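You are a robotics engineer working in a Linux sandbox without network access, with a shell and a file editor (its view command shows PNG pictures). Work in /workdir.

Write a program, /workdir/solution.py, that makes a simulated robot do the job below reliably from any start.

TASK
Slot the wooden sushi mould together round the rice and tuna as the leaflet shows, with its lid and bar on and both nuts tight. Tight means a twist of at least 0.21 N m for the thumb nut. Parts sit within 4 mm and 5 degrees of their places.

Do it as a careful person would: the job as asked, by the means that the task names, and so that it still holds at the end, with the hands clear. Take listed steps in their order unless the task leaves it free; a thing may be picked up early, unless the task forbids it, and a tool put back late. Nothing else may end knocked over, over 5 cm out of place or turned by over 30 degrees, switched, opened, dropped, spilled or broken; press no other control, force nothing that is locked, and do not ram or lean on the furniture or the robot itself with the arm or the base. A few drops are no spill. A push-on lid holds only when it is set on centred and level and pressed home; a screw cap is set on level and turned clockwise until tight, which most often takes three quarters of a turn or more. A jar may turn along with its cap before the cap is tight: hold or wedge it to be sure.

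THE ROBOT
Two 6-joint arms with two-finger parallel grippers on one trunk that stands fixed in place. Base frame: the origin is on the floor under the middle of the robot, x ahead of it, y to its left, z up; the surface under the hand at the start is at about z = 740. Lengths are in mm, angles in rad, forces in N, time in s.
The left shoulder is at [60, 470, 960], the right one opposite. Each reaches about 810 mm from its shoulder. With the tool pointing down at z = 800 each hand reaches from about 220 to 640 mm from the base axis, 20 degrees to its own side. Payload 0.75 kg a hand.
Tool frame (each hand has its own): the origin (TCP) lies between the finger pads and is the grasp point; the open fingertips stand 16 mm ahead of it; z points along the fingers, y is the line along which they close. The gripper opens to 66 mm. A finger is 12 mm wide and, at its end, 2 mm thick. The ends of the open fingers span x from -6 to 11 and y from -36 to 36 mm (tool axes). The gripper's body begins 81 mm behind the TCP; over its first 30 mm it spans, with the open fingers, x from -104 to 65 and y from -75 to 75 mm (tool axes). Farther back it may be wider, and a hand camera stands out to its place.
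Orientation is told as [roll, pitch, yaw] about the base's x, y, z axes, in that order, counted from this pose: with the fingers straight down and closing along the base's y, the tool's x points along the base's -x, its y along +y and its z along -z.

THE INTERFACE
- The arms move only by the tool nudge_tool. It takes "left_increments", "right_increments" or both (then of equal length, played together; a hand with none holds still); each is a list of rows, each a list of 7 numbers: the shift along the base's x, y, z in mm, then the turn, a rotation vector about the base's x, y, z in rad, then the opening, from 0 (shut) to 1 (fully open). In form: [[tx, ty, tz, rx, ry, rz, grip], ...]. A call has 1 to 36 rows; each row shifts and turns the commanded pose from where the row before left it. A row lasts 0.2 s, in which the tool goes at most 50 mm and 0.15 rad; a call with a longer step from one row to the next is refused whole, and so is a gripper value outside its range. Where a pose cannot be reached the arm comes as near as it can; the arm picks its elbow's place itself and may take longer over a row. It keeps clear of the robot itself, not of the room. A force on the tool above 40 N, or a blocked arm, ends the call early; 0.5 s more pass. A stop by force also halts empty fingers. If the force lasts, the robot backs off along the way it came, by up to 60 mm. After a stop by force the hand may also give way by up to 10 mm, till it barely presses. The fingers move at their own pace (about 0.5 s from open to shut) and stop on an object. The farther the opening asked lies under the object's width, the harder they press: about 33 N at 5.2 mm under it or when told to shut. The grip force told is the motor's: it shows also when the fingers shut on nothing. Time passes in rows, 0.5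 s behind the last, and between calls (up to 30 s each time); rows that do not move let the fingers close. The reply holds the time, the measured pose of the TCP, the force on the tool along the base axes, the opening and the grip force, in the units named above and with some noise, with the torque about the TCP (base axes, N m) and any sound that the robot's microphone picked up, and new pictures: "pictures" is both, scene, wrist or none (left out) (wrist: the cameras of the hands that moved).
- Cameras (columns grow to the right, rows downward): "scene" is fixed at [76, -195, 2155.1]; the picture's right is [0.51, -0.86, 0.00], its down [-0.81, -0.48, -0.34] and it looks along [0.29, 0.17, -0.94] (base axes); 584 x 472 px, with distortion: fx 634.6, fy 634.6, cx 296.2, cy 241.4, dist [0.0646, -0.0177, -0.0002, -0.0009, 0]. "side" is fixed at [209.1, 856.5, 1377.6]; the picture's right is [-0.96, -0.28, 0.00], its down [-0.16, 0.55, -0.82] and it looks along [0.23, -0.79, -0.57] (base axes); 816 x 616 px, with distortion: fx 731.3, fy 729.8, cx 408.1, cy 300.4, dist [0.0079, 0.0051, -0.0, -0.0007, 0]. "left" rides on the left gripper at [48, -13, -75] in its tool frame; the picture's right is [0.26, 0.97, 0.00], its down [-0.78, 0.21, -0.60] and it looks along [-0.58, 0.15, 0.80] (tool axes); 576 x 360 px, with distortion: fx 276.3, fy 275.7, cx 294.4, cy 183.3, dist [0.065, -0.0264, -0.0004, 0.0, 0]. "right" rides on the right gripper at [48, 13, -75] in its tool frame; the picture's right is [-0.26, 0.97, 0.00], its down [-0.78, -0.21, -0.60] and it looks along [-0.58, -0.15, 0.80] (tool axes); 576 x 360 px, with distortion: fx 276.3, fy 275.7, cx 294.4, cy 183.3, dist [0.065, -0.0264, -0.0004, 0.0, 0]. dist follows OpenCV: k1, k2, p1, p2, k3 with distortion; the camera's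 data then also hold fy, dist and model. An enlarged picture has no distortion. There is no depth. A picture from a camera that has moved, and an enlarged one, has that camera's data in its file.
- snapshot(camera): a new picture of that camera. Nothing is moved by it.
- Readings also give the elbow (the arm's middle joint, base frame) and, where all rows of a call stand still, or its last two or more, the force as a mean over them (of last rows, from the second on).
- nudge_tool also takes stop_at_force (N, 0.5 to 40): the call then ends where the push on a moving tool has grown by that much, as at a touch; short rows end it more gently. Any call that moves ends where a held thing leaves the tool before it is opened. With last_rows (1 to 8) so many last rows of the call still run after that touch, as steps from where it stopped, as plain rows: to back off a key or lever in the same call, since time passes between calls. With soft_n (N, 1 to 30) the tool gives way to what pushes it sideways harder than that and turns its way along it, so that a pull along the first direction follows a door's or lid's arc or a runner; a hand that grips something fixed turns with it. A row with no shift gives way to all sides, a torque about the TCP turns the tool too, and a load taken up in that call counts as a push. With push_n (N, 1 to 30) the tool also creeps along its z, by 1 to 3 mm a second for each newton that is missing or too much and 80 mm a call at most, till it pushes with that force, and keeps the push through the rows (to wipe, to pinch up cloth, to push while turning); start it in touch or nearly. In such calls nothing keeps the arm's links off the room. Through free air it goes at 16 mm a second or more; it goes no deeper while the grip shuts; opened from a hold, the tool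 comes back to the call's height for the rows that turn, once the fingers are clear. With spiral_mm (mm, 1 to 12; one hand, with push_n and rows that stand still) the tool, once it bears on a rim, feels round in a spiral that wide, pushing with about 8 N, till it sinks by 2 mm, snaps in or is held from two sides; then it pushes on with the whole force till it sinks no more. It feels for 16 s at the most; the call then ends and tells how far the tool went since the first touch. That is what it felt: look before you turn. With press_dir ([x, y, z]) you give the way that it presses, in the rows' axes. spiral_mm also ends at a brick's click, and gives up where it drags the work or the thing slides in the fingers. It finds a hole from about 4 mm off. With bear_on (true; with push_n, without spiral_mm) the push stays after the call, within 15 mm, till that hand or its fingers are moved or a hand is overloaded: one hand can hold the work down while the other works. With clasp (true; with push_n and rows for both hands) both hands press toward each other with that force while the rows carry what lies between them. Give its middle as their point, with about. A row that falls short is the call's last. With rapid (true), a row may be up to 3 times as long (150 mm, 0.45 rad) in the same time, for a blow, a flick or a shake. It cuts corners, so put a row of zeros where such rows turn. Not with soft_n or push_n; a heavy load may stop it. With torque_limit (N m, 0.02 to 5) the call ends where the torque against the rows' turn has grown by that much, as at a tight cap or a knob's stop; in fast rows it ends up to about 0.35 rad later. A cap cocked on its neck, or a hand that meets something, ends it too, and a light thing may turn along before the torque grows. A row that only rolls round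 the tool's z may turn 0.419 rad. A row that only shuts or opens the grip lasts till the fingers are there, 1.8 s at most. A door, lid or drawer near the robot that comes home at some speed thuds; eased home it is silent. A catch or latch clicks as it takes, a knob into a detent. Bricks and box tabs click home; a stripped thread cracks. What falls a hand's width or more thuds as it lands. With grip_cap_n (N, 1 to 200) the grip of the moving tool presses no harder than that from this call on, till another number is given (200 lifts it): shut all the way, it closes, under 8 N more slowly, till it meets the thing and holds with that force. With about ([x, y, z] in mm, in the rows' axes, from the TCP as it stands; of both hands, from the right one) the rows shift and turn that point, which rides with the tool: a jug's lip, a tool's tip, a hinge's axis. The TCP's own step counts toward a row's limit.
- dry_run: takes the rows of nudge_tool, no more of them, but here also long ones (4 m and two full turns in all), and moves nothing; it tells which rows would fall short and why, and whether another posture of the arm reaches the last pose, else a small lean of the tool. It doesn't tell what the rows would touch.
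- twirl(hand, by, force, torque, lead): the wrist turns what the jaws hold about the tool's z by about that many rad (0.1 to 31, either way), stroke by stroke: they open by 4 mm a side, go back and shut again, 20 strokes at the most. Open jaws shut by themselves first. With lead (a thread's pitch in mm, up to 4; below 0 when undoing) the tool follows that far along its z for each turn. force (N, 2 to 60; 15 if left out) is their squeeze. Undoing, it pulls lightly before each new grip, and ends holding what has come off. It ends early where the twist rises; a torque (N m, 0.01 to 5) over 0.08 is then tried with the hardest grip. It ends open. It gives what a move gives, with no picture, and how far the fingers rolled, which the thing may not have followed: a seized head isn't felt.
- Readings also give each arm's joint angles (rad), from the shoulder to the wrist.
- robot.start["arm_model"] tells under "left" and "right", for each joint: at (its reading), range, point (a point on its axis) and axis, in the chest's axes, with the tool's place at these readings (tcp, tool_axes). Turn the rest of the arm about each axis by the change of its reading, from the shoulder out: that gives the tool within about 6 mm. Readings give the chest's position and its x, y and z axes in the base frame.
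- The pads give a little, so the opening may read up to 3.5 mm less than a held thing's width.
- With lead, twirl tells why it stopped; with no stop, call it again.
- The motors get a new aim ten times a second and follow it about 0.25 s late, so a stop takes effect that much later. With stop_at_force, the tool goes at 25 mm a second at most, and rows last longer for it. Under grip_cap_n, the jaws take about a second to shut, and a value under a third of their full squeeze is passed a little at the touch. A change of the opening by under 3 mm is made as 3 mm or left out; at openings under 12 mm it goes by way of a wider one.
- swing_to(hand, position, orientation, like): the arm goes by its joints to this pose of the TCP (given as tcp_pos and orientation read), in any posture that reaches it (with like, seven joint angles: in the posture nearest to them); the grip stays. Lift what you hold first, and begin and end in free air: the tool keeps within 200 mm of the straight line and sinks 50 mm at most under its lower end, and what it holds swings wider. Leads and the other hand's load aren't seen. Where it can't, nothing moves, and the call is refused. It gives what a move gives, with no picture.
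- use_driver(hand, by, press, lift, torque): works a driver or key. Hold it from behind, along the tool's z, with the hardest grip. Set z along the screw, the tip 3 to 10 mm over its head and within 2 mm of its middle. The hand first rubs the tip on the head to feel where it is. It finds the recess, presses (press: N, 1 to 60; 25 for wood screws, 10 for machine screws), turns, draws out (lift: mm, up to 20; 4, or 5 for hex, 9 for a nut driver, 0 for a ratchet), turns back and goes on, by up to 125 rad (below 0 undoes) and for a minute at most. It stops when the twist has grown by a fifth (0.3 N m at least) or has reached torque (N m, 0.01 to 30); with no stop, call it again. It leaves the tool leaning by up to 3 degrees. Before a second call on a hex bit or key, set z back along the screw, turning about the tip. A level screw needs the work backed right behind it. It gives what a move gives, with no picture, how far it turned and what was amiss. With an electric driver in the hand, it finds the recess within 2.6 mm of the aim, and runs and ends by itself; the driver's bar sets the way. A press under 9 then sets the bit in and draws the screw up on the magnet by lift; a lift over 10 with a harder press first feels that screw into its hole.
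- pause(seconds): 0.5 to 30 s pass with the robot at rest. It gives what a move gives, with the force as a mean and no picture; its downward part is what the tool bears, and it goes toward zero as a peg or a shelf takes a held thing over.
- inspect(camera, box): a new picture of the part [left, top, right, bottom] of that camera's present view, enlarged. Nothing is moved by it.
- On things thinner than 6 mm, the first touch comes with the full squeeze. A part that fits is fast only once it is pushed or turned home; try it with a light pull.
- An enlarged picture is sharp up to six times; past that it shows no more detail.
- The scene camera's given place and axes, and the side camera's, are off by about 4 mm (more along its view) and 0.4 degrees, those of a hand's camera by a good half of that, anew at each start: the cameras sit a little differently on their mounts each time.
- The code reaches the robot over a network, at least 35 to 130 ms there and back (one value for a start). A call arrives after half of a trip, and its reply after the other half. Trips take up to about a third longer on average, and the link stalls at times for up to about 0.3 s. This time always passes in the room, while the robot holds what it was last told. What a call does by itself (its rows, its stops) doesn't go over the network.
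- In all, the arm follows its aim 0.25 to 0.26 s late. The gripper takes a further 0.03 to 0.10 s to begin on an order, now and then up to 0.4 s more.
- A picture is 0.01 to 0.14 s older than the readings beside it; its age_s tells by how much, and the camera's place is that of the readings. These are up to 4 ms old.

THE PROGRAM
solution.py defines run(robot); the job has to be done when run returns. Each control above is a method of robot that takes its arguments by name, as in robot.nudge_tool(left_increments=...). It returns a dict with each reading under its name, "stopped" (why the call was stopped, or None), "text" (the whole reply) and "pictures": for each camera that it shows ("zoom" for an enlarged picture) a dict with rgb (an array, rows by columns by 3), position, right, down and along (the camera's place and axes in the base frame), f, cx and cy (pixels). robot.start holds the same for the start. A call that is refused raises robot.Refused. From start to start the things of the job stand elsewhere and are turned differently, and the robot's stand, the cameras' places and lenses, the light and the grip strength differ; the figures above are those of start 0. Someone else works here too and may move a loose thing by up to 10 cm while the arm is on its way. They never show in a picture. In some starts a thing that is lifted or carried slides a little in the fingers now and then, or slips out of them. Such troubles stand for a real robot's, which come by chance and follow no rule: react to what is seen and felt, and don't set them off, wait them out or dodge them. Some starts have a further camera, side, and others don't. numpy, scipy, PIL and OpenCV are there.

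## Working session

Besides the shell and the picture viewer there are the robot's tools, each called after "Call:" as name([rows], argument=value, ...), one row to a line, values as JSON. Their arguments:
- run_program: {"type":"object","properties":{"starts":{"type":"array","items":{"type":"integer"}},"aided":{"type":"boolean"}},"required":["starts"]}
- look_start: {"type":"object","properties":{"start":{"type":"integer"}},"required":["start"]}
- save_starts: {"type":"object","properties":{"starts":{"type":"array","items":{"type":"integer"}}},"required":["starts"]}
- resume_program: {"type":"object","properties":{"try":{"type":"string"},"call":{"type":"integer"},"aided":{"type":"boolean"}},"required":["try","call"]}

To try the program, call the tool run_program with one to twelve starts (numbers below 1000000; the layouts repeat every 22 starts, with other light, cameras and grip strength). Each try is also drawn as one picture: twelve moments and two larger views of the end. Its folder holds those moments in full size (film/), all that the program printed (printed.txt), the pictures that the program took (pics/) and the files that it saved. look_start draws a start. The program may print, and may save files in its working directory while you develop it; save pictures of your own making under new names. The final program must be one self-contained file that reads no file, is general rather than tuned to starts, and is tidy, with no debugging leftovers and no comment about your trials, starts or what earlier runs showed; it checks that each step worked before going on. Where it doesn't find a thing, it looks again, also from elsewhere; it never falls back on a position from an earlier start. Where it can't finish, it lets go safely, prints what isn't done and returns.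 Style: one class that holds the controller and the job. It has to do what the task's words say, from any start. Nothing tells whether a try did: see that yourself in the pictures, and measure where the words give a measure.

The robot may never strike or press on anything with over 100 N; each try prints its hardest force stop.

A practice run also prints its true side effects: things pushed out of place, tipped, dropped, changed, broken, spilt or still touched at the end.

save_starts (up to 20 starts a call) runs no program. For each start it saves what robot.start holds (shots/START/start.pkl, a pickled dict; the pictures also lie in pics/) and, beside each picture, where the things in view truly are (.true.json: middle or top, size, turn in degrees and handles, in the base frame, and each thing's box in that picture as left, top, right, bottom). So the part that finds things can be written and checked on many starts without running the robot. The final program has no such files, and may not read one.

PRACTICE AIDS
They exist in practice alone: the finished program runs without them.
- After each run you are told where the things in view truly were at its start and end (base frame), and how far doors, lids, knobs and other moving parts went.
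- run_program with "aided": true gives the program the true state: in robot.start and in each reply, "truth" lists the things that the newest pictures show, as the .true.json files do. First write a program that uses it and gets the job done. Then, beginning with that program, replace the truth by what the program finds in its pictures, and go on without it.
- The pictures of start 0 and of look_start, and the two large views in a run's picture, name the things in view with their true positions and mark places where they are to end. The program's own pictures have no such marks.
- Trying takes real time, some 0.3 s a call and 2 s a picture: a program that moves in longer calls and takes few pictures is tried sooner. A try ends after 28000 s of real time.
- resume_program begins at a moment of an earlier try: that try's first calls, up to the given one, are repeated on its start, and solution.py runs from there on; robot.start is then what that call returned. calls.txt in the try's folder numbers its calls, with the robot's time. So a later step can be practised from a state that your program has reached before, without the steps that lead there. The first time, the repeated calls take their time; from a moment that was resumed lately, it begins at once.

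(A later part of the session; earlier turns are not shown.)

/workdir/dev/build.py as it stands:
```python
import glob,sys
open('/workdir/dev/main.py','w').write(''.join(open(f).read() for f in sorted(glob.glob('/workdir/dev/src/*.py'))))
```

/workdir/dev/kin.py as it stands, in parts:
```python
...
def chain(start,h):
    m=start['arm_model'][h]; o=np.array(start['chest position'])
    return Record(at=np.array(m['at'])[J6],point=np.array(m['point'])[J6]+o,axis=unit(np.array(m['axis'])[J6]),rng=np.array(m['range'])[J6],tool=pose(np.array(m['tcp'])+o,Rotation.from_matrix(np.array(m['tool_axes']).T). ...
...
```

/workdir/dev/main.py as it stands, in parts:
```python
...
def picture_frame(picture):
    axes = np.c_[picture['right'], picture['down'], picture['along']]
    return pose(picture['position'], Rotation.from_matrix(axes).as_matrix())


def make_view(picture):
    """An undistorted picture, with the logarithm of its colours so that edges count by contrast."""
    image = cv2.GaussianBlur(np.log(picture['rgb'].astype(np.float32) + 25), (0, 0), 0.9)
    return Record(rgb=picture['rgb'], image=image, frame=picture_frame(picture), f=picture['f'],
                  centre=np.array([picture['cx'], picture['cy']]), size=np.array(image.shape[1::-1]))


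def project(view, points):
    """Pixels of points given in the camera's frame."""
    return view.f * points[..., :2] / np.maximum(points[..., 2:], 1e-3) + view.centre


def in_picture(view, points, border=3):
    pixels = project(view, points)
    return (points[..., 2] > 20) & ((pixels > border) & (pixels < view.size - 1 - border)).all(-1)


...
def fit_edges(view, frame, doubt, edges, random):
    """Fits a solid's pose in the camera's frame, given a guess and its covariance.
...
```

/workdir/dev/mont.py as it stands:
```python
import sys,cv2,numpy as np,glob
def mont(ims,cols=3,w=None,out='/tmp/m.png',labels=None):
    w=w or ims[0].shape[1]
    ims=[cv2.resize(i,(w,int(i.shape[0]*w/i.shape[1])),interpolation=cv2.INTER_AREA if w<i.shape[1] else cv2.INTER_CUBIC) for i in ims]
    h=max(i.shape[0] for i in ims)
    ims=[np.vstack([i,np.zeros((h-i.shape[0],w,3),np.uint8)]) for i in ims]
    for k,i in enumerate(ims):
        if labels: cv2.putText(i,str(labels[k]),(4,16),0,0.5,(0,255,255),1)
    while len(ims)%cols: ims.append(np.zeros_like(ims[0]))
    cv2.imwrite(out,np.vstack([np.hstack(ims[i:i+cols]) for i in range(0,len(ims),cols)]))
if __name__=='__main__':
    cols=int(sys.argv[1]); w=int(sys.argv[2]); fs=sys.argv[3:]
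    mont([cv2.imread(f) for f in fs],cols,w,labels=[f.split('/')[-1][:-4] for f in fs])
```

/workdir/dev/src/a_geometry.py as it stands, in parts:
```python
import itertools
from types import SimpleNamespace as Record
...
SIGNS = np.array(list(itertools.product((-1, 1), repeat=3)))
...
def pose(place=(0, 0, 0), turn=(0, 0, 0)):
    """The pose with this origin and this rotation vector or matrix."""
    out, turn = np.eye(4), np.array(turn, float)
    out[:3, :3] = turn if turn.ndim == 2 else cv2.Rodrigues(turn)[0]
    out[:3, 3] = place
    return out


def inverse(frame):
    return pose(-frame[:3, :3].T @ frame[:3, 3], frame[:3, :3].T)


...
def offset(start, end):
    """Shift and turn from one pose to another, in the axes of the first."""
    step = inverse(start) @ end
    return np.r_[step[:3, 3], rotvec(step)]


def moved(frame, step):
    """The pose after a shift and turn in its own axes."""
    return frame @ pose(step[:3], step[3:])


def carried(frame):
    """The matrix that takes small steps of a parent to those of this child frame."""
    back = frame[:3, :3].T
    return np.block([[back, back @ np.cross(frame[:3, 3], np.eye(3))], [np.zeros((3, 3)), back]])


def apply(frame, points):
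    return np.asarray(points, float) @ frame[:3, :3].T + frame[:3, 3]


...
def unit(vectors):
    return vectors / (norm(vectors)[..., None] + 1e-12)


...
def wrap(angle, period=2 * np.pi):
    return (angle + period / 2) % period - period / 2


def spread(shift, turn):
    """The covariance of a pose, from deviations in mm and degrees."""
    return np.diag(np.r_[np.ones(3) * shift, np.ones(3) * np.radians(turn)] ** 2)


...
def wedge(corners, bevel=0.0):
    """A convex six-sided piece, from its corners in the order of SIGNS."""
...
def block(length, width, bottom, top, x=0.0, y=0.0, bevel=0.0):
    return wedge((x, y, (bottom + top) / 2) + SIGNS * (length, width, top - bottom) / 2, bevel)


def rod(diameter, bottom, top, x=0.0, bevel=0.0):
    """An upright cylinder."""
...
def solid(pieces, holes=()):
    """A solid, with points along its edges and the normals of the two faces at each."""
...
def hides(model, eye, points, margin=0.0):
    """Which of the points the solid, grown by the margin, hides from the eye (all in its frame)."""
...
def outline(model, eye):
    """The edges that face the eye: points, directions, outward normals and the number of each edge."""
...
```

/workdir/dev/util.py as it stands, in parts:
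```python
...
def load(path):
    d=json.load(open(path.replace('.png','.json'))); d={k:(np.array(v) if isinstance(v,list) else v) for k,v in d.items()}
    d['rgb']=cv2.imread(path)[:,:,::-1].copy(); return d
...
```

```bash
cd /workdir; for s in 0 7 11 5; do grep -n -i -E "stop|force" runs/012_start$s/calls.txt | cut -c1-260 | head -3; done; head -12 runs/012_start0/calls.txt | cut -c1-200; python - <<'E'
import pickle,numpy as np
for s in (0,7,11,5):
    st,L=pickle.load(open(f'runs/012_start{s}/log.pkl','rb'))
    for i,l in enumerate(L):
        if l[1]['stopped']: print(s,i,l[0],l[1]['stopped'],l[1]['text'][:900] if s==0 else '')
E
```

```text
1 2.0 s nudge_tool
2 4.3 s nudge_tool
3 6.7 s nudge_tool
4 8.6 s nudge_tool
5 8.6 s inspect
6 8.7 s inspect
7 8.7 s inspect
8 8.8 s inspect
9 8.8 s inspect
10 8.9 s inspect
11 8.9 s inspect
12 9.0 s inspect
0 0 scene stopped in row 7 (right hand): the force on the tool passed its limit at 42 N (the readings are from after the stop); the commanded pose is now the measured one time: 8.6
left_tcp_pos: [148.7, 756.2, 1050.9]
left_orientation: [-0.002, 0.015, 1.192]
left_contact_force: [0.3, -1.8, -0.6]
left_moment: [0.08, -0.06, 0.02]
left_finger_gap: 66.0
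left_gripper_force: 0.1
left_joint angles: [-1.271, -0.187, 0.0, 1.808, 0.0, 1.536, -0.08]
left_elbow: [61.1, 473.0, 1265.8]
right_tcp_pos: [289.5, -575.5, 1056.4]
right_orientation: [0.052, -0.003, -0.356]
right_contact_force: [-3.0, 5.5, -1.7]
right_moment: [-0.3, -0.13, -0.1]
right_finger_gap: 66.0
right_gripper_force: 0.1
right_joint angles: [-0.471, -0.351, 0.0, 1.943, 0.052, 1.553, -0.119]
right_elbow: [17.9, -448.8, 1261.9]
right joints allow a turn about the tool's z of: [3.142, -2.793]
chest position: [0.0, -0.1, 960.0]
chest axes: [[1.0, -0.0003, 0.0], [0.0003, 1.0, -0.0002], [0.0, 0.0002, 1.0]]
stops so far: 1, the hardest at 42 N
stopped in row 7 (right hand): the force on the tool passed its limit
0 1 scene stopped in row 7 (right hand): the force on the tool passed its limit at 42 N (the readings are from after the stop); the commanded pose is now the measured one time: 8.6
left_tcp_pos: [148.7, 756.2, 1050.9]
left_orientation: [-0.002, 0.015, 1.192]
left_contact_force: [0.3, -1.8, -0.6]
left_moment: [0.08, -0.06, 0.02]
left_finger_gap: 66.0
left_gripper_force: 0.1
left_joint angles: [-1.271, -0.187, 0.0, 1.808, 0.0, 1.536, -0.08]
left_elbow: [61.1, 473.0, 1265.8]
right_tcp_pos: [289.5, -575.5, 1056.4]
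right_orientation: [0.052, -0.003, -0.356]
right_contact_force: [-3.0, 5.5, -1.7]
right_moment: [-0.3, -0.13, -0.1]
right_finger_gap: 66.0
right_gripper_force: 0.1
right_joint angles: [-0.471, -0.351, 0.0, 1.943, 0.052, 1.553, -0.119]
right_elbow: [17.9, -448.8, 1261.9]
right joints allow a turn about the tool's z of: [3.142, -2.793]
chest position: [0.0, -0.1, 960.0]
chest axes: [[1.0, -0.0003, 0.0], [0.0003, 1.0, -0.0002], [0.0, 0.0002, 1.0]]
stops so far: 1, the hardest at 42 N
stopped in row 7 (right hand): the force on the tool passed its limit
0 2 scene stopped in row 7 (right hand): the force on the tool passed its limit at 42 N (the readings are from after the stop); the commanded pose is now the measured one time: 8.6
left_tcp_pos: [148.7, 756.2, 1050.9]
left_orientation: [-0.002, 0.015, 1.192]
left_contact_force: [0.3, -1.8, -0.6]
left_moment: [0.08, -0.06, 0.02]
left_finger_gap: 66.0
left_gripper_force: 0.1
left_joint angles: [-1.271, -0.187, 0.0, 1.808, 0.0, 1.536, -0.08]
left_elbow: [61.1, 473.0, 1265.8]
right_tcp_pos: [289.5, -575.5, 1056.4]
right_orientation: [0.052, -0.003, -0.356]
right_contact_force: [-3.0, 5.5, -1.7]
right_moment: [-0.3, -0.13, -0.1]
right_finger_gap: 66.0
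right_gripper_force: 0.1
right_joint angles: [-0.471, -0.351, 0.0, 1.943, 0.052, 1.553, -0.119]
right_elbow: [17.9, -448.8, 1261.9]
right joints allow a turn about the tool's z of: [3.142, -2.793]
chest position: [0.0, -0.1, 960.0]
chest axes: [[1.0, -0.0003, 0.0], [0.0003, 1.0, -0.0002], [0.0, 0.0002, 1.0]]
stops so far: 1, the hardest at 42 N
stopped in row 7 (right hand): the force on the tool passed its limit
0 3 scene stopped in row 7 (right hand): the force on the tool passed its limit at 42 N (the readings are from after the stop); the commanded pose is now the measured one time: 8.6
left_tcp_pos: [148.7, 756.2, 1050.9]
left_orientation: [-0.002, 0.015, 1.192]
left_contact_force: [0.3, -1.8, -0.6]
left_moment: [0.08, -0.06, 0.02]
left_finger_gap: 66.0
left_gripper_force: 0.1
left_joint angles: [-1.271, -0.187, 0.0, 1.808, 0.0, 1.536, -0.08]
left_elbow: [61.1, 473.0, 1265.8]
right_tcp_pos: [289.5, -575.5, 1056.4]
right_orientation: [0.052, -0.003, -0.356]
right_contact_force: [-3.0, 5.5, -1.7]
right_moment: [-0.3, -0.13, -0.1]
right_finger_gap: 66.0
right_gripper_force: 0.1
right_joint angles: [-0.471, -0.351, 0.0, 1.943, 0.052, 1.553, -0.119]
right_elbow: [17.9, -448.8, 1261.9]
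right joints allow a turn about the tool's z of: [3.142, -2.793]
chest position: [0.0, -0.1, 960.0]
chest axes: [[1.0, -0.0003, 0.0], [0.0003, 1.0, -0.0002], [0.0, 0.0002, 1.0]]
stops so far: 1, the hardest at 42 N
stopped in row 7 (right hand): the force on the tool passed its limit
0 4 scene stopped in row 7 (right hand): the force on the tool passed its limit at 42 N (the readings are from after the stop); the commanded pose is now the measured one time: 8.6
left_tcp_pos: [148.7, 756.2, 1050.9]
left_orientation: [-0.002, 0.015, 1.192]
left_contact_force: [0.3, -1.8, -0.6]
left_moment: [0.08, -0.06, 0.02]
left_finger_gap: 66.0
left_gripper_force: 0.1
left_joint angles: [-1.271, -0.187, 0.0, 1.808, 0.0, 1.536, -0.08]
left_elbow: [61.1, 473.0, 1265.8]
right_tcp_pos: [289.5, -575.5, 1056.4]
right_orientation: [0.052, -0.003, -0.356]
right_contact_force: [-3.0, 5.5, -1.7]
right_moment: [-0.3, -0.13, -0.1]
right_finger_gap: 66.0
right_gripper_force: 0.1
right_joint angles: [-0.471, -0.351, 0.0, 1.943, 0.052, 1.553, -0.119]
right_elbow: [17.9, -448.8, 1261.9]
right joints allow a turn about the tool's z of: [3.142, -2.793]
chest position: [0.0, -0.1, 960.0]
chest axes: [[1.0, -0.0003, 0.0], [0.0003, 1.0, -0.0002], [0.0, 0.0002, 1.0]]
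stops so far: 1, the hardest at 42 N
stopped in row 7 (right hand): the force on the tool passed its limit
0 5 scene stopped in row 7 (right hand): the force on the tool passed its limit at 42 N (the readings are from after the stop); the commanded pose is now the measured one time: 8.6
left_tcp_pos: [148.7, 756.2, 1050.9]
left_orientation: [-0.002, 0.015, 1.192]
left_contact_force: [0.3, -1.8, -0.6]
left_moment: [0.08, -0.06, 0.02]
left_finger_gap: 66.0
left_gripper_force: 0.1
left_joint angles: [-1.271, -0.187, 0.0, 1.808, 0.0, 1.536, -0.08]
left_elbow: [61.1, 473.0, 1265.8]
right_tcp_pos: [289.5, -575.5, 1056.4]
right_orientation: [0.052, -0.003, -0.356]
right_contact_force: [-3.0, 5.5, -1.7]
right_moment: [-0.3, -0.13, -0.1]
right_finger_gap: 66.0
right_gripper_force: 0.1
right_joint angles: [-0.471, -0.351, 0.0, 1.943, 0.052, 1.553, -0.119]
right_elbow: [17.9, -448.8, 1261.9]
right joints allow a turn about the tool's z of: [3.142, -2.793]
chest position: [0.0, -0.1, 960.0]
chest axes: [[1.0, -0.0003, 0.0], [0.0003, 1.0, -0.0002], [0.0, 0.0002, 1.0]]
stops so far: 1, the hardest at 42 N
stopped in row 7 (right hand): the force on the tool passed its limit
0 6 scene stopped in row 7 (right hand): the force on the tool passed its limit at 42 N (the readings are from after the stop); the commanded pose is now the measured one time: 8.6
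left_tcp_pos: [148.7, 756.2, 1050.9]
left_orientation: [-0.002, 0.015, 1.192]
left_contact_force: [0.3, -1.8, -0.6]
left_moment: [0.08, -0.06, 0.02]
left_finger_gap: 66.0
left_gripper_force: 0.1
left_joint angles: [-1.271, -0.187, 0.0, 1.808, 0.0, 1.536, -0.08]
left_elbow: [61.1, 473.0, 1265.8]
right_tcp_pos: [289.5, -575.5, 1056.4]
right_orientation: [0.052, -0.003, -0.356]
right_contact_force: [-3.0, 5.5, -1.7]
right_moment: [-0.3, -0.13, -0.1]
right_finger_gap: 66.0
right_gripper_force: 0.1
right_joint angles: [-0.471, -0.351, 0.0, 1.943, 0.052, 1.553, -0.119]
right_elbow: [17.9, -448.8, 1261.9]
right joints allow a turn about the tool's z of: [3.142, -2.793]
chest position: [0.0, -0.1, 960.0]
chest axes: [[1.0, -0.0003, 0.0], [0.0003, 1.0, -0.0002], [0.0, 0.0002, 1.0]]
stops so far: 1, the hardest at 42 N
stopped in row 7 (right hand): the force on the tool passed its limit
0 7 side stopped in row 7 (right hand): the force on the tool passed its limit at 42 N (the readings are from after the stop); the commanded pose is now the measured one time: 8.6
left_tcp_pos: [148.7, 756.2, 1050.9]
left_orientation: [-0.002, 0.015, 1.192]
left_contact_force: [0.3, -1.8, -0.6]
left_moment: [0.08, -0.06, 0.02]
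left_finger_gap: 66.0
left_gripper_force: 0.1
left_joint angles: [-1.271, -0.187, 0.0, 1.808, 0.0, 1.536, -0.08]
left_elbow: [61.1, 473.0, 1265.8]
right_tcp_pos: [289.5, -575.5, 1056.4]
right_orientation: [0.052, -0.003, -0.356]
right_contact_force: [-3.0, 5.5, -1.7]
right_moment: [-0.3, -0.13, -0.1]
right_finger_gap: 66.0
right_gripper_force: 0.1
right_joint angles: [-0.471, -0.351, 0.0, 1.943, 0.052, 1.553, -0.119]
right_elbow: [17.9, -448.8, 1261.9]
right joints allow a turn about the tool's z of: [3.142, -2.793]
chest position: [0.0, -0.1, 960.0]
chest axes: [[1.0, -0.0003, 0.0], [0.0003, 1.0, -0.0002], [0.0, 0.0002, 1.0]]
stops so far: 1, the hardest at 42 N
stopped in row 7 (right hand): the force on the tool passed its limit
0 8 side stopped in row 7 (right hand): the force on the tool passed its limit at 42 N (the readings are from after the stop); the commanded pose is now the measured one time: 8.6
left_tcp_pos: [148.7, 756.2, 1050.9]
left_orientation: [-0.002, 0.015, 1.192]
left_contact_force: [0.3, -1.8, -0.6]
left_moment: [0.08, -0.06, 0.02]
left_finger_gap: 66.0
left_gripper_force: 0.1
left_joint angles: [-1.271, -0.187, 0.0, 1.808, 0.0, 1.536, -0.08]
left_elbow: [61.1, 473.0, 1265.8]
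right_tcp_pos: [289.5, -575.5, 1056.4]
right_orientation: [0.052, -0.003, -0.356]
right_contact_force: [-3.0, 5.5, -1.7]
right_moment: [-0.3, -0.13, -0.1]
right_finger_gap: 66.0
right_gripper_force: 0.1
right_joint angles: [-0.471, -0.351, 0.0, 1.943, 0.052, 1.553, -0.119]
right_elbow: [17.9, -448.8, 1261.9]
right joints allow a turn about the tool's z of: [3.142, -2.793]
chest position: [0.0, -0.1, 960.0]
chest axes: [[1.0, -0.0003, 0.0], [0.0003, 1.0, -0.0002], [0.0, 0.0002, 1.0]]
stops so far: 1, the hardest at 42 N
stopped in row 7 (right hand): the force on the tool passed its limit
0 9 side stopped in row 7 (right hand): the force on the tool passed its limit at 42 N (the readings are from after the stop); the commanded pose is now the measured one time: 8.6
left_tcp_pos: [148.7, 756.2, 1050.9]
left_orientation: [-0.002, 0.015, 1.192]
left_contact_force: [0.3, -1.8, -0.6]
left_moment: [0.08, -0.06, 0.02]
left_finger_gap: 66.0
left_gripper_force: 0.1
left_joint angles: [-1.271, -0.187, 0.0, 1.808, 0.0, 1.536, -0.08]
left_elbow: [61.1, 473.0, 1265.8]
right_tcp_pos: [289.5, -575.5, 1056.4]
right_orientation: [0.052, -0.003, -0.356]
right_contact_force: [-3.0, 5.5, -1.7]
right_moment: [-0.3, -0.13, -0.1]
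right_finger_gap: 66.0
right_gripper_force: 0.1
right_joint angles: [-0.471, -0.351, 0.0, 1.943, 0.052, 1.553, -0.119]
right_elbow: [17.9, -448.8, 1261.9]
right joints allow a turn about the tool's z of: [3.142, -2.793]
chest position: [0.0, -0.1, 960.0]
chest axes: [[1.0, -0.0003, 0.0], [0.0003, 1.0, -0.0002], [0.0, 0.0002, 1.0]]
stops so far: 1, the hardest at 42 N
stopped in row 7 (right hand): the force on the tool passed its limit
0 10 side stopped in row 7 (right hand): the force on the tool passed its limit at 42 N (the readings are from after the stop); the commanded pose is now the measured one time: 8.6
left_tcp_pos: [148.7, 756.2, 1050.9]
left_orientation: [-0.002, 0.015, 1.192]
left_contact_force: [0.3, -1.8, -0.6]
left_moment: [0.08, -0.06, 0.02]
left_finger_gap: 66.0
left_gripper_force: 0.1
left_joint angles: [-1.271, -0.187, 0.0, 1.808, 0.0, 1.536, -0.08]
left_elbow: [61.1, 473.0, 1265.8]
right_tcp_pos: [289.5, -575.5, 1056.4]
right_orientation: [0.052, -0.003, -0.356]
right_contact_force: [-3.0, 5.5, -1.7]
right_moment: [-0.3, -0.13, -0.1]
right_finger_gap: 66.0
right_gripper_force: 0.1
right_joint angles: [-0.471, -0.351, 0.0, 1.943, 0.052, 1.553, -0.119]
right_elbow: [17.9, -448.8, 1261.9]
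right joints allow a turn about the tool's z of: [3.142, -2.793]
chest position: [0.0, -0.1, 960.0]
chest axes: [[1.0, -0.0003, 0.0], [0.0003, 1.0, -0.0002], [0.0, 0.0002, 1.0]]
stops so far: 1, the hardest at 42 N
stopped in row 7 (right hand): the force on the tool passed its limit
0 11 side stopped in row 7 (right hand): the force on the tool passed its limit at 42 N (the readings are from after the stop); the commanded pose is now the measured one time: 8.6
left_tcp_pos: [148.7, 756.2, 1050.9]
left_orientation: [-0.002, 0.015, 1.192]
left_contact_force: [0.3, -1.8, -0.6]
left_moment: [0.08, -0.06, 0.02]
left_finger_gap: 66.0
left_gripper_force: 0.1
left_joint angles: [-1.271, -0.187, 0.0, 1.808, 0.0, 1.536, -0.08]
left_elbow: [61.1, 473.0, 1265.8]
right_tcp_pos: [289.5, -575.5, 1056.4]
right_orientation: [0.052, -0.003, -0.356]
right_contact_force: [-3.0, 5.5, -1.7]
right_moment: [-0.3, -0.13, -0.1]
right_finger_gap: 66.0
right_gripper_force: 0.1
right_joint angles: [-0.471, -0.351, 0.0, 1.943, 0.052, 1.553, -0.119]
right_elbow: [17.9, -448.8, 1261.9]
right joints allow a turn about the tool's z of: [3.142, -2.793]
chest position: [0.0, -0.1, 960.0]
chest axes: [[1.0, -0.0003, 0.0], [0.0003, 1.0, -0.0002], [0.0, 0.0002, 1.0]]
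stops so far: 1, the hardest at 42 N
stopped in row 7 (right hand): the force on the tool passed its limit
0 12 side stopped in row 7 (right hand): the force on the tool passed its limit at 42 N (the readings are from after the stop); the commanded pose is now the measured one time: 8.6
left_tcp_pos: [148.7, 756.2, 1050.9]
left_orientation: [-0.002, 0.015, 1.192]
left_contact_force: [0.3, -1.8, -0.6]
left_moment: [0.08, -0.06, 0.02]
left_finger_gap: 66.0
left_gripper_force: 0.1
left_joint angles: [-1.271, -0.187, 0.0, 1.808, 0.0, 1.536, -0.08]
left_elbow: [61.1, 473.0, 1265.8]
right_tcp_pos: [289.5, -575.5, 1056.4]
right_orientation: [0.052, -0.003, -0.356]
right_contact_force: [-3.0, 5.5, -1.7]
right_moment: [-0.3, -0.13, -0.1]
right_finger_gap: 66.0
right_gripper_force: 0.1
right_joint angles: [-0.471, -0.351, 0.0, 1.943, 0.052, 1.553, -0.119]
right_elbow: [17.9, -448.8, 1261.9]
right joints allow a turn about the tool's z of: [3.142, -2.793]
chest position: [0.0, -0.1, 960.0]
chest axes: [[1.0, -0.0003, 0.0], [0.0003, 1.0, -0.0002], [0.0, 0.0002, 1.0]]
stops so far: 1, the hardest at 42 N
stopped in row 7 (right hand): the force on the tool passed its limit
0 13 side stopped in row 7 (right hand): the force on the tool passed its limit at 42 N (the readings are from after the stop); the commanded pose is now the measured one time: 8.6
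left_tcp_pos: [148.7, 756.2, 1050.9]
left_orientation: [-0.002, 0.015, 1.192]
left_contact_force: [0.3, -1.8, -0.6]
left_moment: [0.08, -0.06, 0.02]
left_finger_gap: 66.0
left_gripper_force: 0.1
left_joint angles: [-1.271, -0.187, 0.0, 1.808, 0.0, 1.536, -0.08]
left_elbow: [61.1, 473.0, 1265.8]
right_tcp_pos: [289.5, -575.5, 1056.4]
right_orientation: [0.052, -0.003, -0.356]
right_contact_force: [-3.0, 5.5, -1.7]
right_moment: [-0.3, -0.13, -0.1]
right_finger_gap: 66.0
right_gripper_force: 0.1
right_joint angles: [-0.471, -0.351, 0.0, 1.943, 0.052, 1.553, -0.119]
right_elbow: [17.9, -448.8, 1261.9]
right joints allow a turn about the tool's z of: [3.142, -2.793]
chest position: [0.0, -0.1, 960.0]
chest axes: [[1.0, -0.0003, 0.0], [0.0003, 1.0, -0.0002], [0.0, 0.0002, 1.0]]
stops so far: 1, the hardest at 42 N
stopped in row 7 (right hand): the force on the tool passed its limit
7 0 scene stopped in row 8 (right hand): the force on the tool passed its limit at 46 N (the readings are from after the stop); the commanded pose is now the measured one 
7 1 scene stopped in row 8 (right hand): the force on the tool passed its limit at 46 N (the readings are from after the stop); the commanded pose is now the measured one 
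7 2 scene stopped in row 8 (right hand): the force on the tool passed its limit at 46 N (the readings are from after the stop); the commanded pose is now the measured one 
7 3 scene stopped in row 8 (right hand): the force on the tool passed its limit at 46 N (the readings are from after the stop); the commanded pose is now the measured one 
7 4 scene stopped in row 8 (right hand): the force on the tool passed its limit at 46 N (the readings are from after the stop); the commanded pose is now the measured one 
7 5 scene stopped in row 8 (right hand): the force on the tool passed its limit at 46 N (the readings are from after the stop); the commanded pose is now the measured one 
7 6 scene stopped in row 8 (right hand): the force on the tool passed its limit at 46 N (the readings are from after the stop); the commanded pose is now the measured one 
7 7 side stopped in row 8 (right hand): the force on the tool passed its limit at 46 N (the readings are from after the stop); the commanded pose is now the measured one 
7 8 side stopped in row 8 (right hand): the force on the tool passed its limit at 46 N (the readings are from after the stop); the commanded pose is now the measured one 
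7 9 side stopped in row 8 (right hand): the force on the tool passed its limit at 46 N (the readings are from after the stop); the commanded pose is now the measured one 
7 10 side stopped in row 8 (right hand): the force on the tool passed its limit at 46 N (the readings are from after the stop); the commanded pose is now the measured one 
7 11 side stopped in row 8 (right hand): the force on the tool passed its limit at 46 N (the readings are from after the stop); the commanded pose is now the measured one 
7 12 side stopped in row 8 (right hand): the force on the tool passed its limit at 46 N (the readings are from after the stop); the commanded pose is now the measured one 
7 13 side stopped in row 8 (right hand): the force on the tool passed its limit at 46 N (the readings are from after the stop); the commanded pose is now the measured one 
11 0 scene stopped in row 7 (right hand): the force on the tool passed its limit at 43 N (the readings are from after the stop); the commanded pose is now the measured one 
11 1 scene stopped in row 7 (right hand): the force on the tool passed its limit at 43 N (the readings are from after the stop); the commanded pose is now the measured one 
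11 2 scene stopped in row 7 (right hand): the force on the tool passed its limit at 43 N (the readings are from after the stop); the commanded pose is now the measured one 
11 3 scene stopped in row 7 (right hand): the force on the tool passed its limit at 43 N (the readings are from after the stop); the commanded pose is now the measured one 
11 4 scene stopped in row 7 (right hand): the force on the tool passed its limit at 43 N (the readings are from after the stop); the commanded pose is now the measured one 
11 5 scene stopped in row 7 (right hand): the force on the tool passed its limit at 43 N (the readings are from after the stop); the commanded pose is now the measured one 
11 6 scene stopped in row 7 (right hand): the force on the tool passed its limit at 43 N (the readings are from after the stop); the commanded pose is now the measured one 
11 7 side stopped in row 7 (right hand): the force on the tool passed its limit at 43 N (the readings are from after the stop); the commanded pose is now the measured one 
11 8 side stopped in row 7 (right hand): the force on the tool passed its limit at 43 N (the readings are from after the stop); the commanded pose is now the measured one 
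11 9 side stopped in row 7 (right hand): the force on the tool passed its limit at 43 N (the readings are from after the stop); the commanded pose is now the measured one 
11 10 side stopped in row 7 (right hand): the force on the tool passed its limit at 43 N (the readings are from after the stop); the commanded pose is now the measured one 
11 11 side stopped in row 7 (right hand): the force on the tool passed its limit at 43 N (the readings are from after the stop); the commanded pose is now the measured one 
11 12 side stopped in row 7 (right hand): the force on the tool passed its limit at 43 N (the readings are from after the stop); the commanded pose is now the measured one 
11 13 side stopped in row 7 (right hand): the force on the tool passed its limit at 43 N (the readings are from after the stop); the commanded pose is now the measured one 
5 0 scene stopped in row 8 (right hand): the force on the tool passed its limit at 48 N (the readings are from after the stop); the commanded pose is now the measured one 
5 1 scene stopped in row 8 (right hand): the force on the tool passed its limit at 48 N (the readings are from after the stop); the commanded pose is now the measured one 
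5 2 scene stopped in row 8 (right hand): the force on the tool passed its limit at 48 N (the readings are from after the stop); the commanded pose is now the measured one 
5 3 scene stopped in row 8 (right hand): the force on the tool passed its limit at 48 N (the readings are from after the stop); the commanded pose is now the measured one 
5 4 scene stopped in row 8 (right hand): the force on the tool passed its limit at 48 N (the readings are from after the stop); the commanded pose is now the measured one 
5 5 scene stopped in row 8 (right hand): the force on the tool passed its limit at 48 N (the readings are from after the stop); the commanded pose is now the measured one 
5 6 scene stopped in row 8 (right hand): the force on the tool passed its limit at 48 N (the readings are from after the stop); the commanded pose is now the measured one 
5 7 side stopped in row 8 (right hand): the force on the tool passed its limit at 48 N (the readings are from after the stop); the commanded pose is now the measured one 
5 8 side stopped in row 8 (right hand): the force on the tool passed its limit at 48 N (the readings are from after the stop); the commanded pose is now the measured one 
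5 9 side stopped in row 8 (right hand): the force on the tool passed its limit at 48 N (the readings are from after the stop); the commanded pose is now the measured one 
5 10 side stopped in row 8 (right hand): the force on the tool passed its limit at 48 N (the readings are from after the stop); the commanded pose is now the measured one 
5 11 side stopped in row 8 (right hand): the force on the tool passed its limit at 48 N (the readings are from after the stop); the commanded pose is now the measured one 
5 12 side stopped in row 8 (right hand): the force on the tool passed its limit at 48 N (the readings are from after the stop); the commanded pose is now the measured one 
5 13 side stopped in row 8 (right hand): the force on the tool passed its limit at 48 N (the readings are from after the stop); the commanded pose is now the measured one 
```

View /workdir/runs/012_start0/film.png

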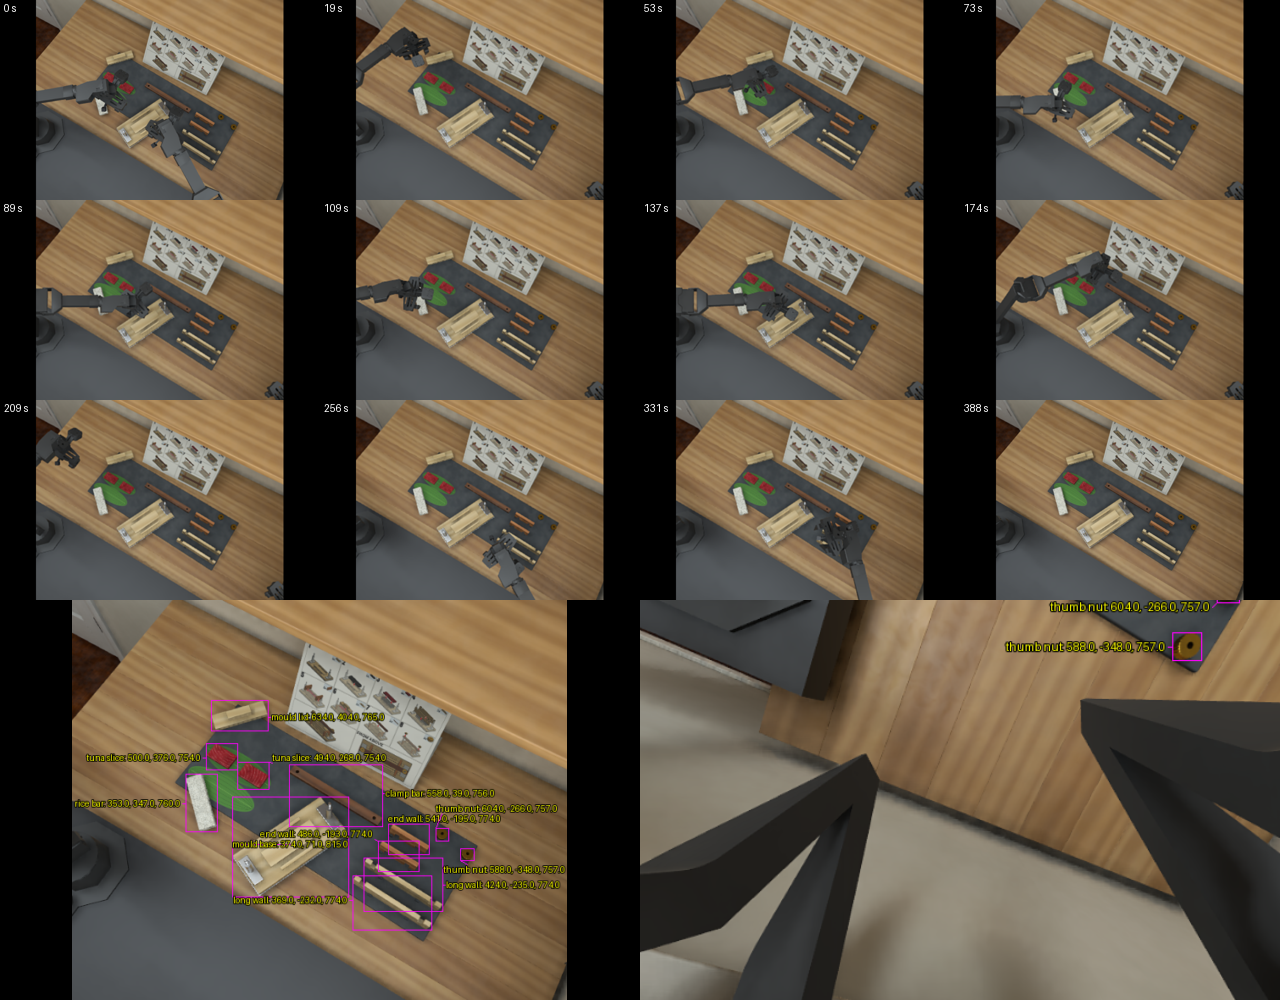

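```bash
cd /workdir
cat > dev/src/c_models.py <<'E'


# ------------------------------------------------------------------ the parts (origin under the middle, x lengthwise)

POST, STUD_TOP = 126.0, 132.0


def slotted(length, slot, slot_side):
    """A wall with two cross slots, cut from above (slot_side 1) or from below (-1)."""
    spine, teeth = ((0, 24.5), (24.5, 50)) if slot_side > 0 else ((25.5, 50), (0, 25.5))
    tooth = length / 2 - slot - 6.6
    return solid([block(length, 12, *spine), block(2 * slot - 13.2, 12, *teeth)]
                 + [block(tooth, 12, *teeth, x=side * (length - tooth) / 2) for side in (-1, 1)])


def mould_base():
    pieces = [block(290, 130, 0, 2), block(288, 127, 2, 19.8, bevel=1.5), block(159, 49, 17, 28, bevel=1.5)]
    for side in (-1, 1):
        pieces += [block(120, 10, 17, 27.5, y=43 * side, bevel=1.5), block(28, 80, 17, 27.3, x=POST * side, bevel=1),
                   rod(17, 27.3, 96, POST * side), rod(8, 96, STUD_TOP, POST * side, bevel=1)]
    return solid(pieces)


MODELS = {
    'base': mould_base(),
    'rice': solid([block(155, 46, 0, 24, bevel=2)]),
    'tuna': solid([block(76, 46, 0, 11, bevel=2)]),
    'long wall': slotted(220, 86, 1),
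    'end wall': slotted(110, 31, -1),
    'lid': solid([block(157, 48, 0, 14, bevel=1.5), block(70, 24, 11, 32, bevel=1.5)]),
    'bar': solid([block(290, 26, 0, 14)], [rod(9.6, 0, 14, POST * side) for side in (-1, 1)]),
    'nut': solid([rod(30, 0, 16, bevel=1)], [rod(8, 0, 16)]),
    'board': solid([block(800, 300, 0, 9, bevel=2)]),
}


# ------------------------------------------------------------------ the arms

DOWN = np.diag([-1.0, 1.0, -1.0])
JOINTS = [0, 1, 3, 4, 5, 6]
FULL_GAP = 66.0
FINGERTIP = np.array([3.8, 0.0, 15.7])
# Sections through a finger: tool z, least and greatest x, inner and outer face beyond half the gap.
FINGER = np.array([[15.7, -1.2, 8.7, 0.0, 1.8], [-22, -14.0, 15.9, 3.4, 19.2],
                   [-50, -24, 29, 6, 28], [-81, -27, 26, 6, 28]])
HAND_BODY = solid([block(70, 150, -115, -81, x=-10), block(70, 44, -150, -83, x=-69),
                   block(30, 54, -112, -81, x=50), block(70, 54, -215, -115, x=-5)])


@functools.lru_cache(maxsize=None)
def fingers(gap, sections=3):
    """Both fingers at this opening, from the tips back."""
    return solid([wedge(np.array([[ends[z][1 + x], side * (gap / 2 + ends[z][3 + y]), ends[z][0]]
                                  for x, y, z in SIGNS.clip(0)]))
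                  for ends in zip(FINGER[:sections], FINGER[1:]) for side in (-1, 1)])


LINK = solid([block(90, 100, -45, 345)])


def forward(chain, angles):
    """The tool's pose, its steps per joint turn (in its own axes), and the joints' places."""
    frame, axes, places = np.eye(4), [], []
    for axis, point, turn in zip(chain.axes, chain.points, angles - chain.home):
        axes.append(frame[:3, :3] @ axis)
        places.append(apply(frame, point))
        rotation = cv2.Rodrigues(axis * turn)[0]
        frame = frame @ pose(point - rotation @ point, rotation)
    frame, axes, places = frame @ chain.tool, np.array(axes), np.array(places)
    return frame, np.r_[(np.cross(axes, frame[:3, 3] - places) @ frame[:3, :3]).T, (axes @ frame[:3, :3]).T], places


def solve(chain, frame, angles=None):
    """The joint angles that bring the tool to the pose, or as near as they can."""
    angles = (chain.home if angles is None else angles).copy()
    scale = np.repeat((1.0, 200.0), 3)
    for _ in range(40):
        reached, jacobian, _ = forward(chain, angles)
        jacobian = jacobian * scale[:, None]
        step = np.linalg.solve(jacobian.T @ jacobian + np.eye(6), jacobian.T @ (offset(reached, frame) * scale))
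        angles += step * min(1.0, 0.4 / (np.abs(step).max() + 1e-12))
        angles[2] = max(angles[2], chain.limits[2, 0])
        if np.abs(step).max() < 1e-5:
            break
    angles[5] = wrap(angles[5])
    return angles
E
sed -i 's/^import itertools/import functools\nimport itertools/' dev/src/a_geometry.py
cat > dev/src/d_estimate.py <<'E'


# ------------------------------------------------------------------ the controller and the job

class MouldBuilder:
    """Assembles the sushi mould.

    One Kalman filter holds the poses of all parts and cameras and the errors of the arms' joints.
    Every picture corrects it through the parts' edges, and every move is planned from it.
    """

    def __init__(self, robot):
        self.robot, self.reply = robot, robot.start
        self.random = np.random.default_rng(0)
        self.state, self.doubt = np.zeros(0), np.zeros((0, 0))
        self.parts = []
        self.left, self.right = self.arms = [self.add_arm(name) for name in ('left', 'right')]
        self.scene = self.add_camera('scene', None, spread((3, 3, 6), 0.3))

    # -------------------------------------------------------------- what is known

    def add_unknowns(self, doubt):
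        slot = slice(len(self.state), len(self.state) + len(doubt))
        self.state, self.doubt = np.r_[self.state, np.zeros(len(doubt))], np.pad(self.doubt, (0, len(doubt)))
        self.doubt[slot, slot] = doubt
        return slot

    def add_node(self, name, parent, rest, doubt, **more):
        return Record(name=name, parent=parent, rest=rest, slot=self.add_unknowns(doubt), chain=None, **more)

    def add_camera(self, name, arm, doubt):
        picture = self.robot.start['pictures'][name]
        frame = picture_frame(picture)
        rest = inverse(arm.reading) @ frame if arm else frame
        return self.add_node(name, arm, rest, doubt, lens=make_view(picture))

    def add_arm(self, name):
        model, chest = self.reply['arm_model'][name], np.array(self.reply['chest position'])
        arm = self.add_node(name, None, np.eye(4), spread(1.5, 0.5))
        tool = pose(model['tcp'] + chest, Rotation.from_matrix(np.transpose(model['tool_axes'])).as_matrix())
        home, points, axes, limits = (np.array(model[key])[JOINTS] for key in ('at', 'point', 'axis', 'range'))
        arm.chain = Record(home=home, points=points + chest, axes=unit(axes), limits=limits, tool=tool)
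        arm.bias = self.add_unknowns(np.diag([0.02, 0.02, 0.03, 0.05, 0.05, 0.05]) ** 2)
        arm.angles, arm.grip, arm.held = home, 1.0, None
        self.read(arm)
        arm.camera = self.add_camera(name, arm, spread(2.2, 0.25))
        return arm

    def add_part(self, kind, frame, doubt):
        part = self.add_node(kind, None, frame, doubt, model=MODELS[kind], placed=False)
        self.parts.append(part)
        return part

    def read(self, arm, reading=None):
        if reading is None:
            turn = Rotation.from_euler('xyz', self.reply[arm.name + '_orientation']).as_matrix()
            reading = pose(self.reply[arm.name + '_tcp_pos'], turn @ DOWN)
            arm.angles = np.array(self.reply[arm.name + '_joint angles'])[JOINTS]
            arm.gap = self.reply[arm.name + '_finger_gap']
        arm.reading, arm.angles = reading, solve(arm.chain, reading, arm.angles)

    def locate(self, node):
        """A node's pose, and how it steps (in its own axes) with each unknown."""
        steps = np.zeros((6, len(self.state)))
        if node is None:
            return np.eye(4), steps
        if node.chain:
            frame, steps[:, node.bias], _ = forward(node.chain, node.angles + self.state[node.bias])
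        else:
            frame, steps = self.locate(node.parent)
        own = moved(node.rest, self.state[node.slot])
        steps = carried(own) @ steps
        steps[:, node.slot] += np.eye(6)
        return frame @ own, steps

    def where(self, node):
        return self.locate(node)[0]

    def relation(self, one, two):
        """The second node's pose in the frame of the first, and its steps."""
        (first, first_steps), (second, second_steps) = self.locate(one), self.locate(two)
        frame = inverse(first) @ second
        return frame, second_steps - carried(frame) @ first_steps

    def loosen(self, node, doubt):
        self.doubt[node.slot, node.slot] += doubt

    def attach(self, part, parent):
        """From now on the part moves with this parent."""
        change = np.eye(len(self.state))
        part.rest, change[part.slot] = self.relation(parent, part)
        part.parent, self.state[part.slot] = parent, 0
        self.doubt = change @ self.doubt @ change.T

    def correct(self, camera, part, fit, doubt):
        """Takes a fitted pose into the filter; doubt is what the fit started from."""
        before = self.state
        for _ in range(3):
            frame, steps = self.relation(camera, part)
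            gain = self.doubt @ steps.T @ np.linalg.inv(doubt)
            self.state = before + gain @ (offset(frame, fit.frame) + steps @ (self.state - before))
        self.doubt = self.doubt + gain @ (fit.doubt - doubt) @ gain.T

    # -------------------------------------------------------------- looking

    def arm_solids(self, arm):
        """The hand and the links as (solid, pose)."""
        hand, places = self.where(arm), forward(arm.chain, arm.angles + self.state[arm.bias])[2]
        solids = [(fingers(round(arm.gap)), hand), (HAND_BODY, hand)]
        for start, end in (places[[1, 2]], places[[2, 4]]):
            along = unit(end - start)
            side = unit(np.cross(along, Z) + 1e-6 * Y)
            solids.append((LINK, pose(start, np.c_[np.cross(side, along), side, along])))
        return solids

    def visible_edges(self, view, camera, part):
        """The part's edges that this picture should show."""
        frame, place = self.relation(camera, part)[0], self.where(part)
        eye = self.where(camera)[:3, 3]
        edges = outline(part.model, inverse(frame)[:3, 3])
        keep = np.flatnonzero(in_picture(view, apply(frame, edges[0])))
        points = apply(place, edges[0][keep])
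        points += 2 * unit(eye - points)
        blockers = [(other.model, self.where(other), -0.2) for other in self.parts
                    if other is not part and other.name != 'board']
        for arm in self.arms if part.name != 'fingertips' else ():
            solids = self.arm_solids(arm)
            blockers += [(*solids[0], 1.2)] if arm is camera.parent else [(*each, 4.0) for each in solids]
        for model, at, margin in blockers:
            seen = ~hides(model, apply(inverse(at), eye), apply(inverse(at), points), margin)
            keep, points = keep[seen], points[seen]
        keep = keep[::1 + len(keep) // 350]
        return [column[keep] for column in edges]

    def track(self, view, camera, part):
        """Fits the part in the picture. True: it is there; False: it is not; None: too little of it shows."""
        edges = self.visible_edges(view, camera, part)
        if len(edges[0]) < 20:
            return None
        frame, steps = self.relation(camera, part)
        doubt = steps @ self.doubt @ steps.T + spread(0.1, 0.03)
        fit = fit_edges(view, frame, doubt, edges, self.random)
        self.note(view, camera, part, frame, edges, fit)
        if fit.support < 0.4:
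            return False
        self.correct(camera, part, fit, doubt)
        return True

    def note(self, *a):
        pass
E
python dev/build.py
cat > dev/tools.py <<'E'
import sys; sys.path.insert(0,'/workdir/dev')
from main import *
from mont import mont
import pickle,time,os
np.set_printoptions(precision=2,suppress=True,linewidth=170)
KIND={'mould base':'base','rice bar':'rice','tuna slice':'tuna','long wall':'long wall','end wall':'end wall','mould lid':'lid','clamp bar':'bar','thumb nut':'nut','black cutting board':'board'}
def truepose(t):
    k=KIND[t['name']]; T=pose(t['centre'],[0,0,np.radians(t['yaw'])])@pose(-MODELS[k].middle)
    if k=='board': T[2,3]=740
    return T
def dots(im,px,cols,k):
    for u,c in zip((px+.5)*k-.5,cols):
        if abs(u).max()<1e4: cv2.circle(im,(int(u[0]*16),int(u[1]*16)),int(11*k),c,-1,cv2.LINE_AA,4)
def canvas(v,k=1.5): return cv2.resize(v.rgb[:,:,::-1],None,fx=k,fy=k,interpolation=cv2.INTER_CUBIC)
def drawfit(im,v,edges,fit,k=1.5):
    dots(im,project(v,apply(fit.frame,edges[0])),[(0,255,0) if f>.35 else (255,0,255) for f in fit.found],k)
def deg(x): x=np.array(x,float); x[...,3:]*=57.3; return x
E
cat > dev/offl1.py <<'E'
from tools import *
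s=int(sys.argv[1]); st,L=pickle.load(open(f'/workdir/runs/012_start{s}/log.pkl','rb'))
class B(MouldBuilder):
    def note(self,view,camera,part,frame,edges,fit):
        drawfit(self.im,view,edges,fit); self.txt.append(f'{part.name[:4]}{fit.support:.2f}/{len(edges[0])}')
b=B(Record(start=st)); b.side=b.add_camera('side',None,spread((3,3,6),.3))
for t in st['truth']:
    if t['name'] in KIND: b.add_part(KIND[t['name']],truepose(t),spread(.6,(t['tilt']+.3,t['tilt']+.3,.4)))
ims=[];D={'left':[],'right':[]}; t0=time.time()
for l in L:
    cam={'scene':b.scene,'side':b.side,'left':b.left.camera,'right':b.right.camera}[l[0]]; b.reply=l[1]
    for a in b.arms: b.read(a)
    v=make_view(l[2]); b.im=canvas(v); b.txt=[]; a=cam.parent
    if a:
        b.read(a,v.frame@inverse(cam.rest)); b.state[a.slot]=0; b.doubt[a.slot,:]=0; b.doubt[:,a.slot]=0; b.loosen(a,spread(3,.8))
        if not D[a.name]:
            tip=b.add_node('fingertips',a,np.eye(4),spread(.05,.01),model=fingers(66,1)); b.track(v,cam,tip)
    ok=[b.track(v,cam,p) for p in sorted(b.parts,key=lambda p:-len(b.visible_edges(v,cam,p)[0])*(p.name!='board'))]
    if a:
        T,S=b.locate(a); D[a.name].append((a.angles.copy(),a.reading,T,S@b.doubt@S.T,l[4],ok.count(True)))
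    if len(sys.argv)>2: print(len(ims),l[0],*b.txt,deg(b.state[a.slot]) if a else '')
    ims.append(b.im)
print(time.time()-t0,'s')
for a in b.arms: print(a.name,'bias',b.state[a.bias]*57.3,'mount',deg(b.state[a.camera.slot]))
print('scene',deg(b.state[b.scene.slot]))
pickle.dump((D,[a.chain for a in b.arms]),open(f'/tmp/D{s}.pkl','wb'))
os.makedirs('/tmp/o',exist_ok=True)
for i,im in enumerate(ims): cv2.imwrite(f'/tmp/o/{i:03d}.jpg',im)
E
cd dev; python offl1.py 0 v | cut -c1-230
```

```text
0 scene base0.68/350 lid0.71/311 rice0.81/255 end 0.71/221 end 0.64/221 bar0.80/213 long0.70/196 long0.70/191 tuna0.81/147 tuna0.78/147 nut0.77/81 nut0.78/81 boar0.84/318 /workdir/dev/main.py:237: RuntimeWarning: invalid value encountered in sqrt
  blur = np.percentile(np.sqrt(((jacobian @ doubt) * jacobian).sum(1)), 90)
Traceback (most recent call last):
  File "/workdir/dev/offl1.py", line 18, in <module>
    ok=[b.track(v,cam,p) for p in sorted(b.parts,key=lambda p:-len(b.visible_edges(v,cam,p)[0])*(p.name!='board'))]
        ~~~~~~~^^^^^^^^^
  File "/workdir/dev/main.py", line 488, in track
    fit = fit_edges(view, frame, doubt, edges, self.random)
  File "/workdir/dev/main.py", line 239, in fit_edges
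    reach = round(3 * blur) + 4
            ~~~~~^^^^^^^^^^
ValueError: cannot convert float NaN to integer
```

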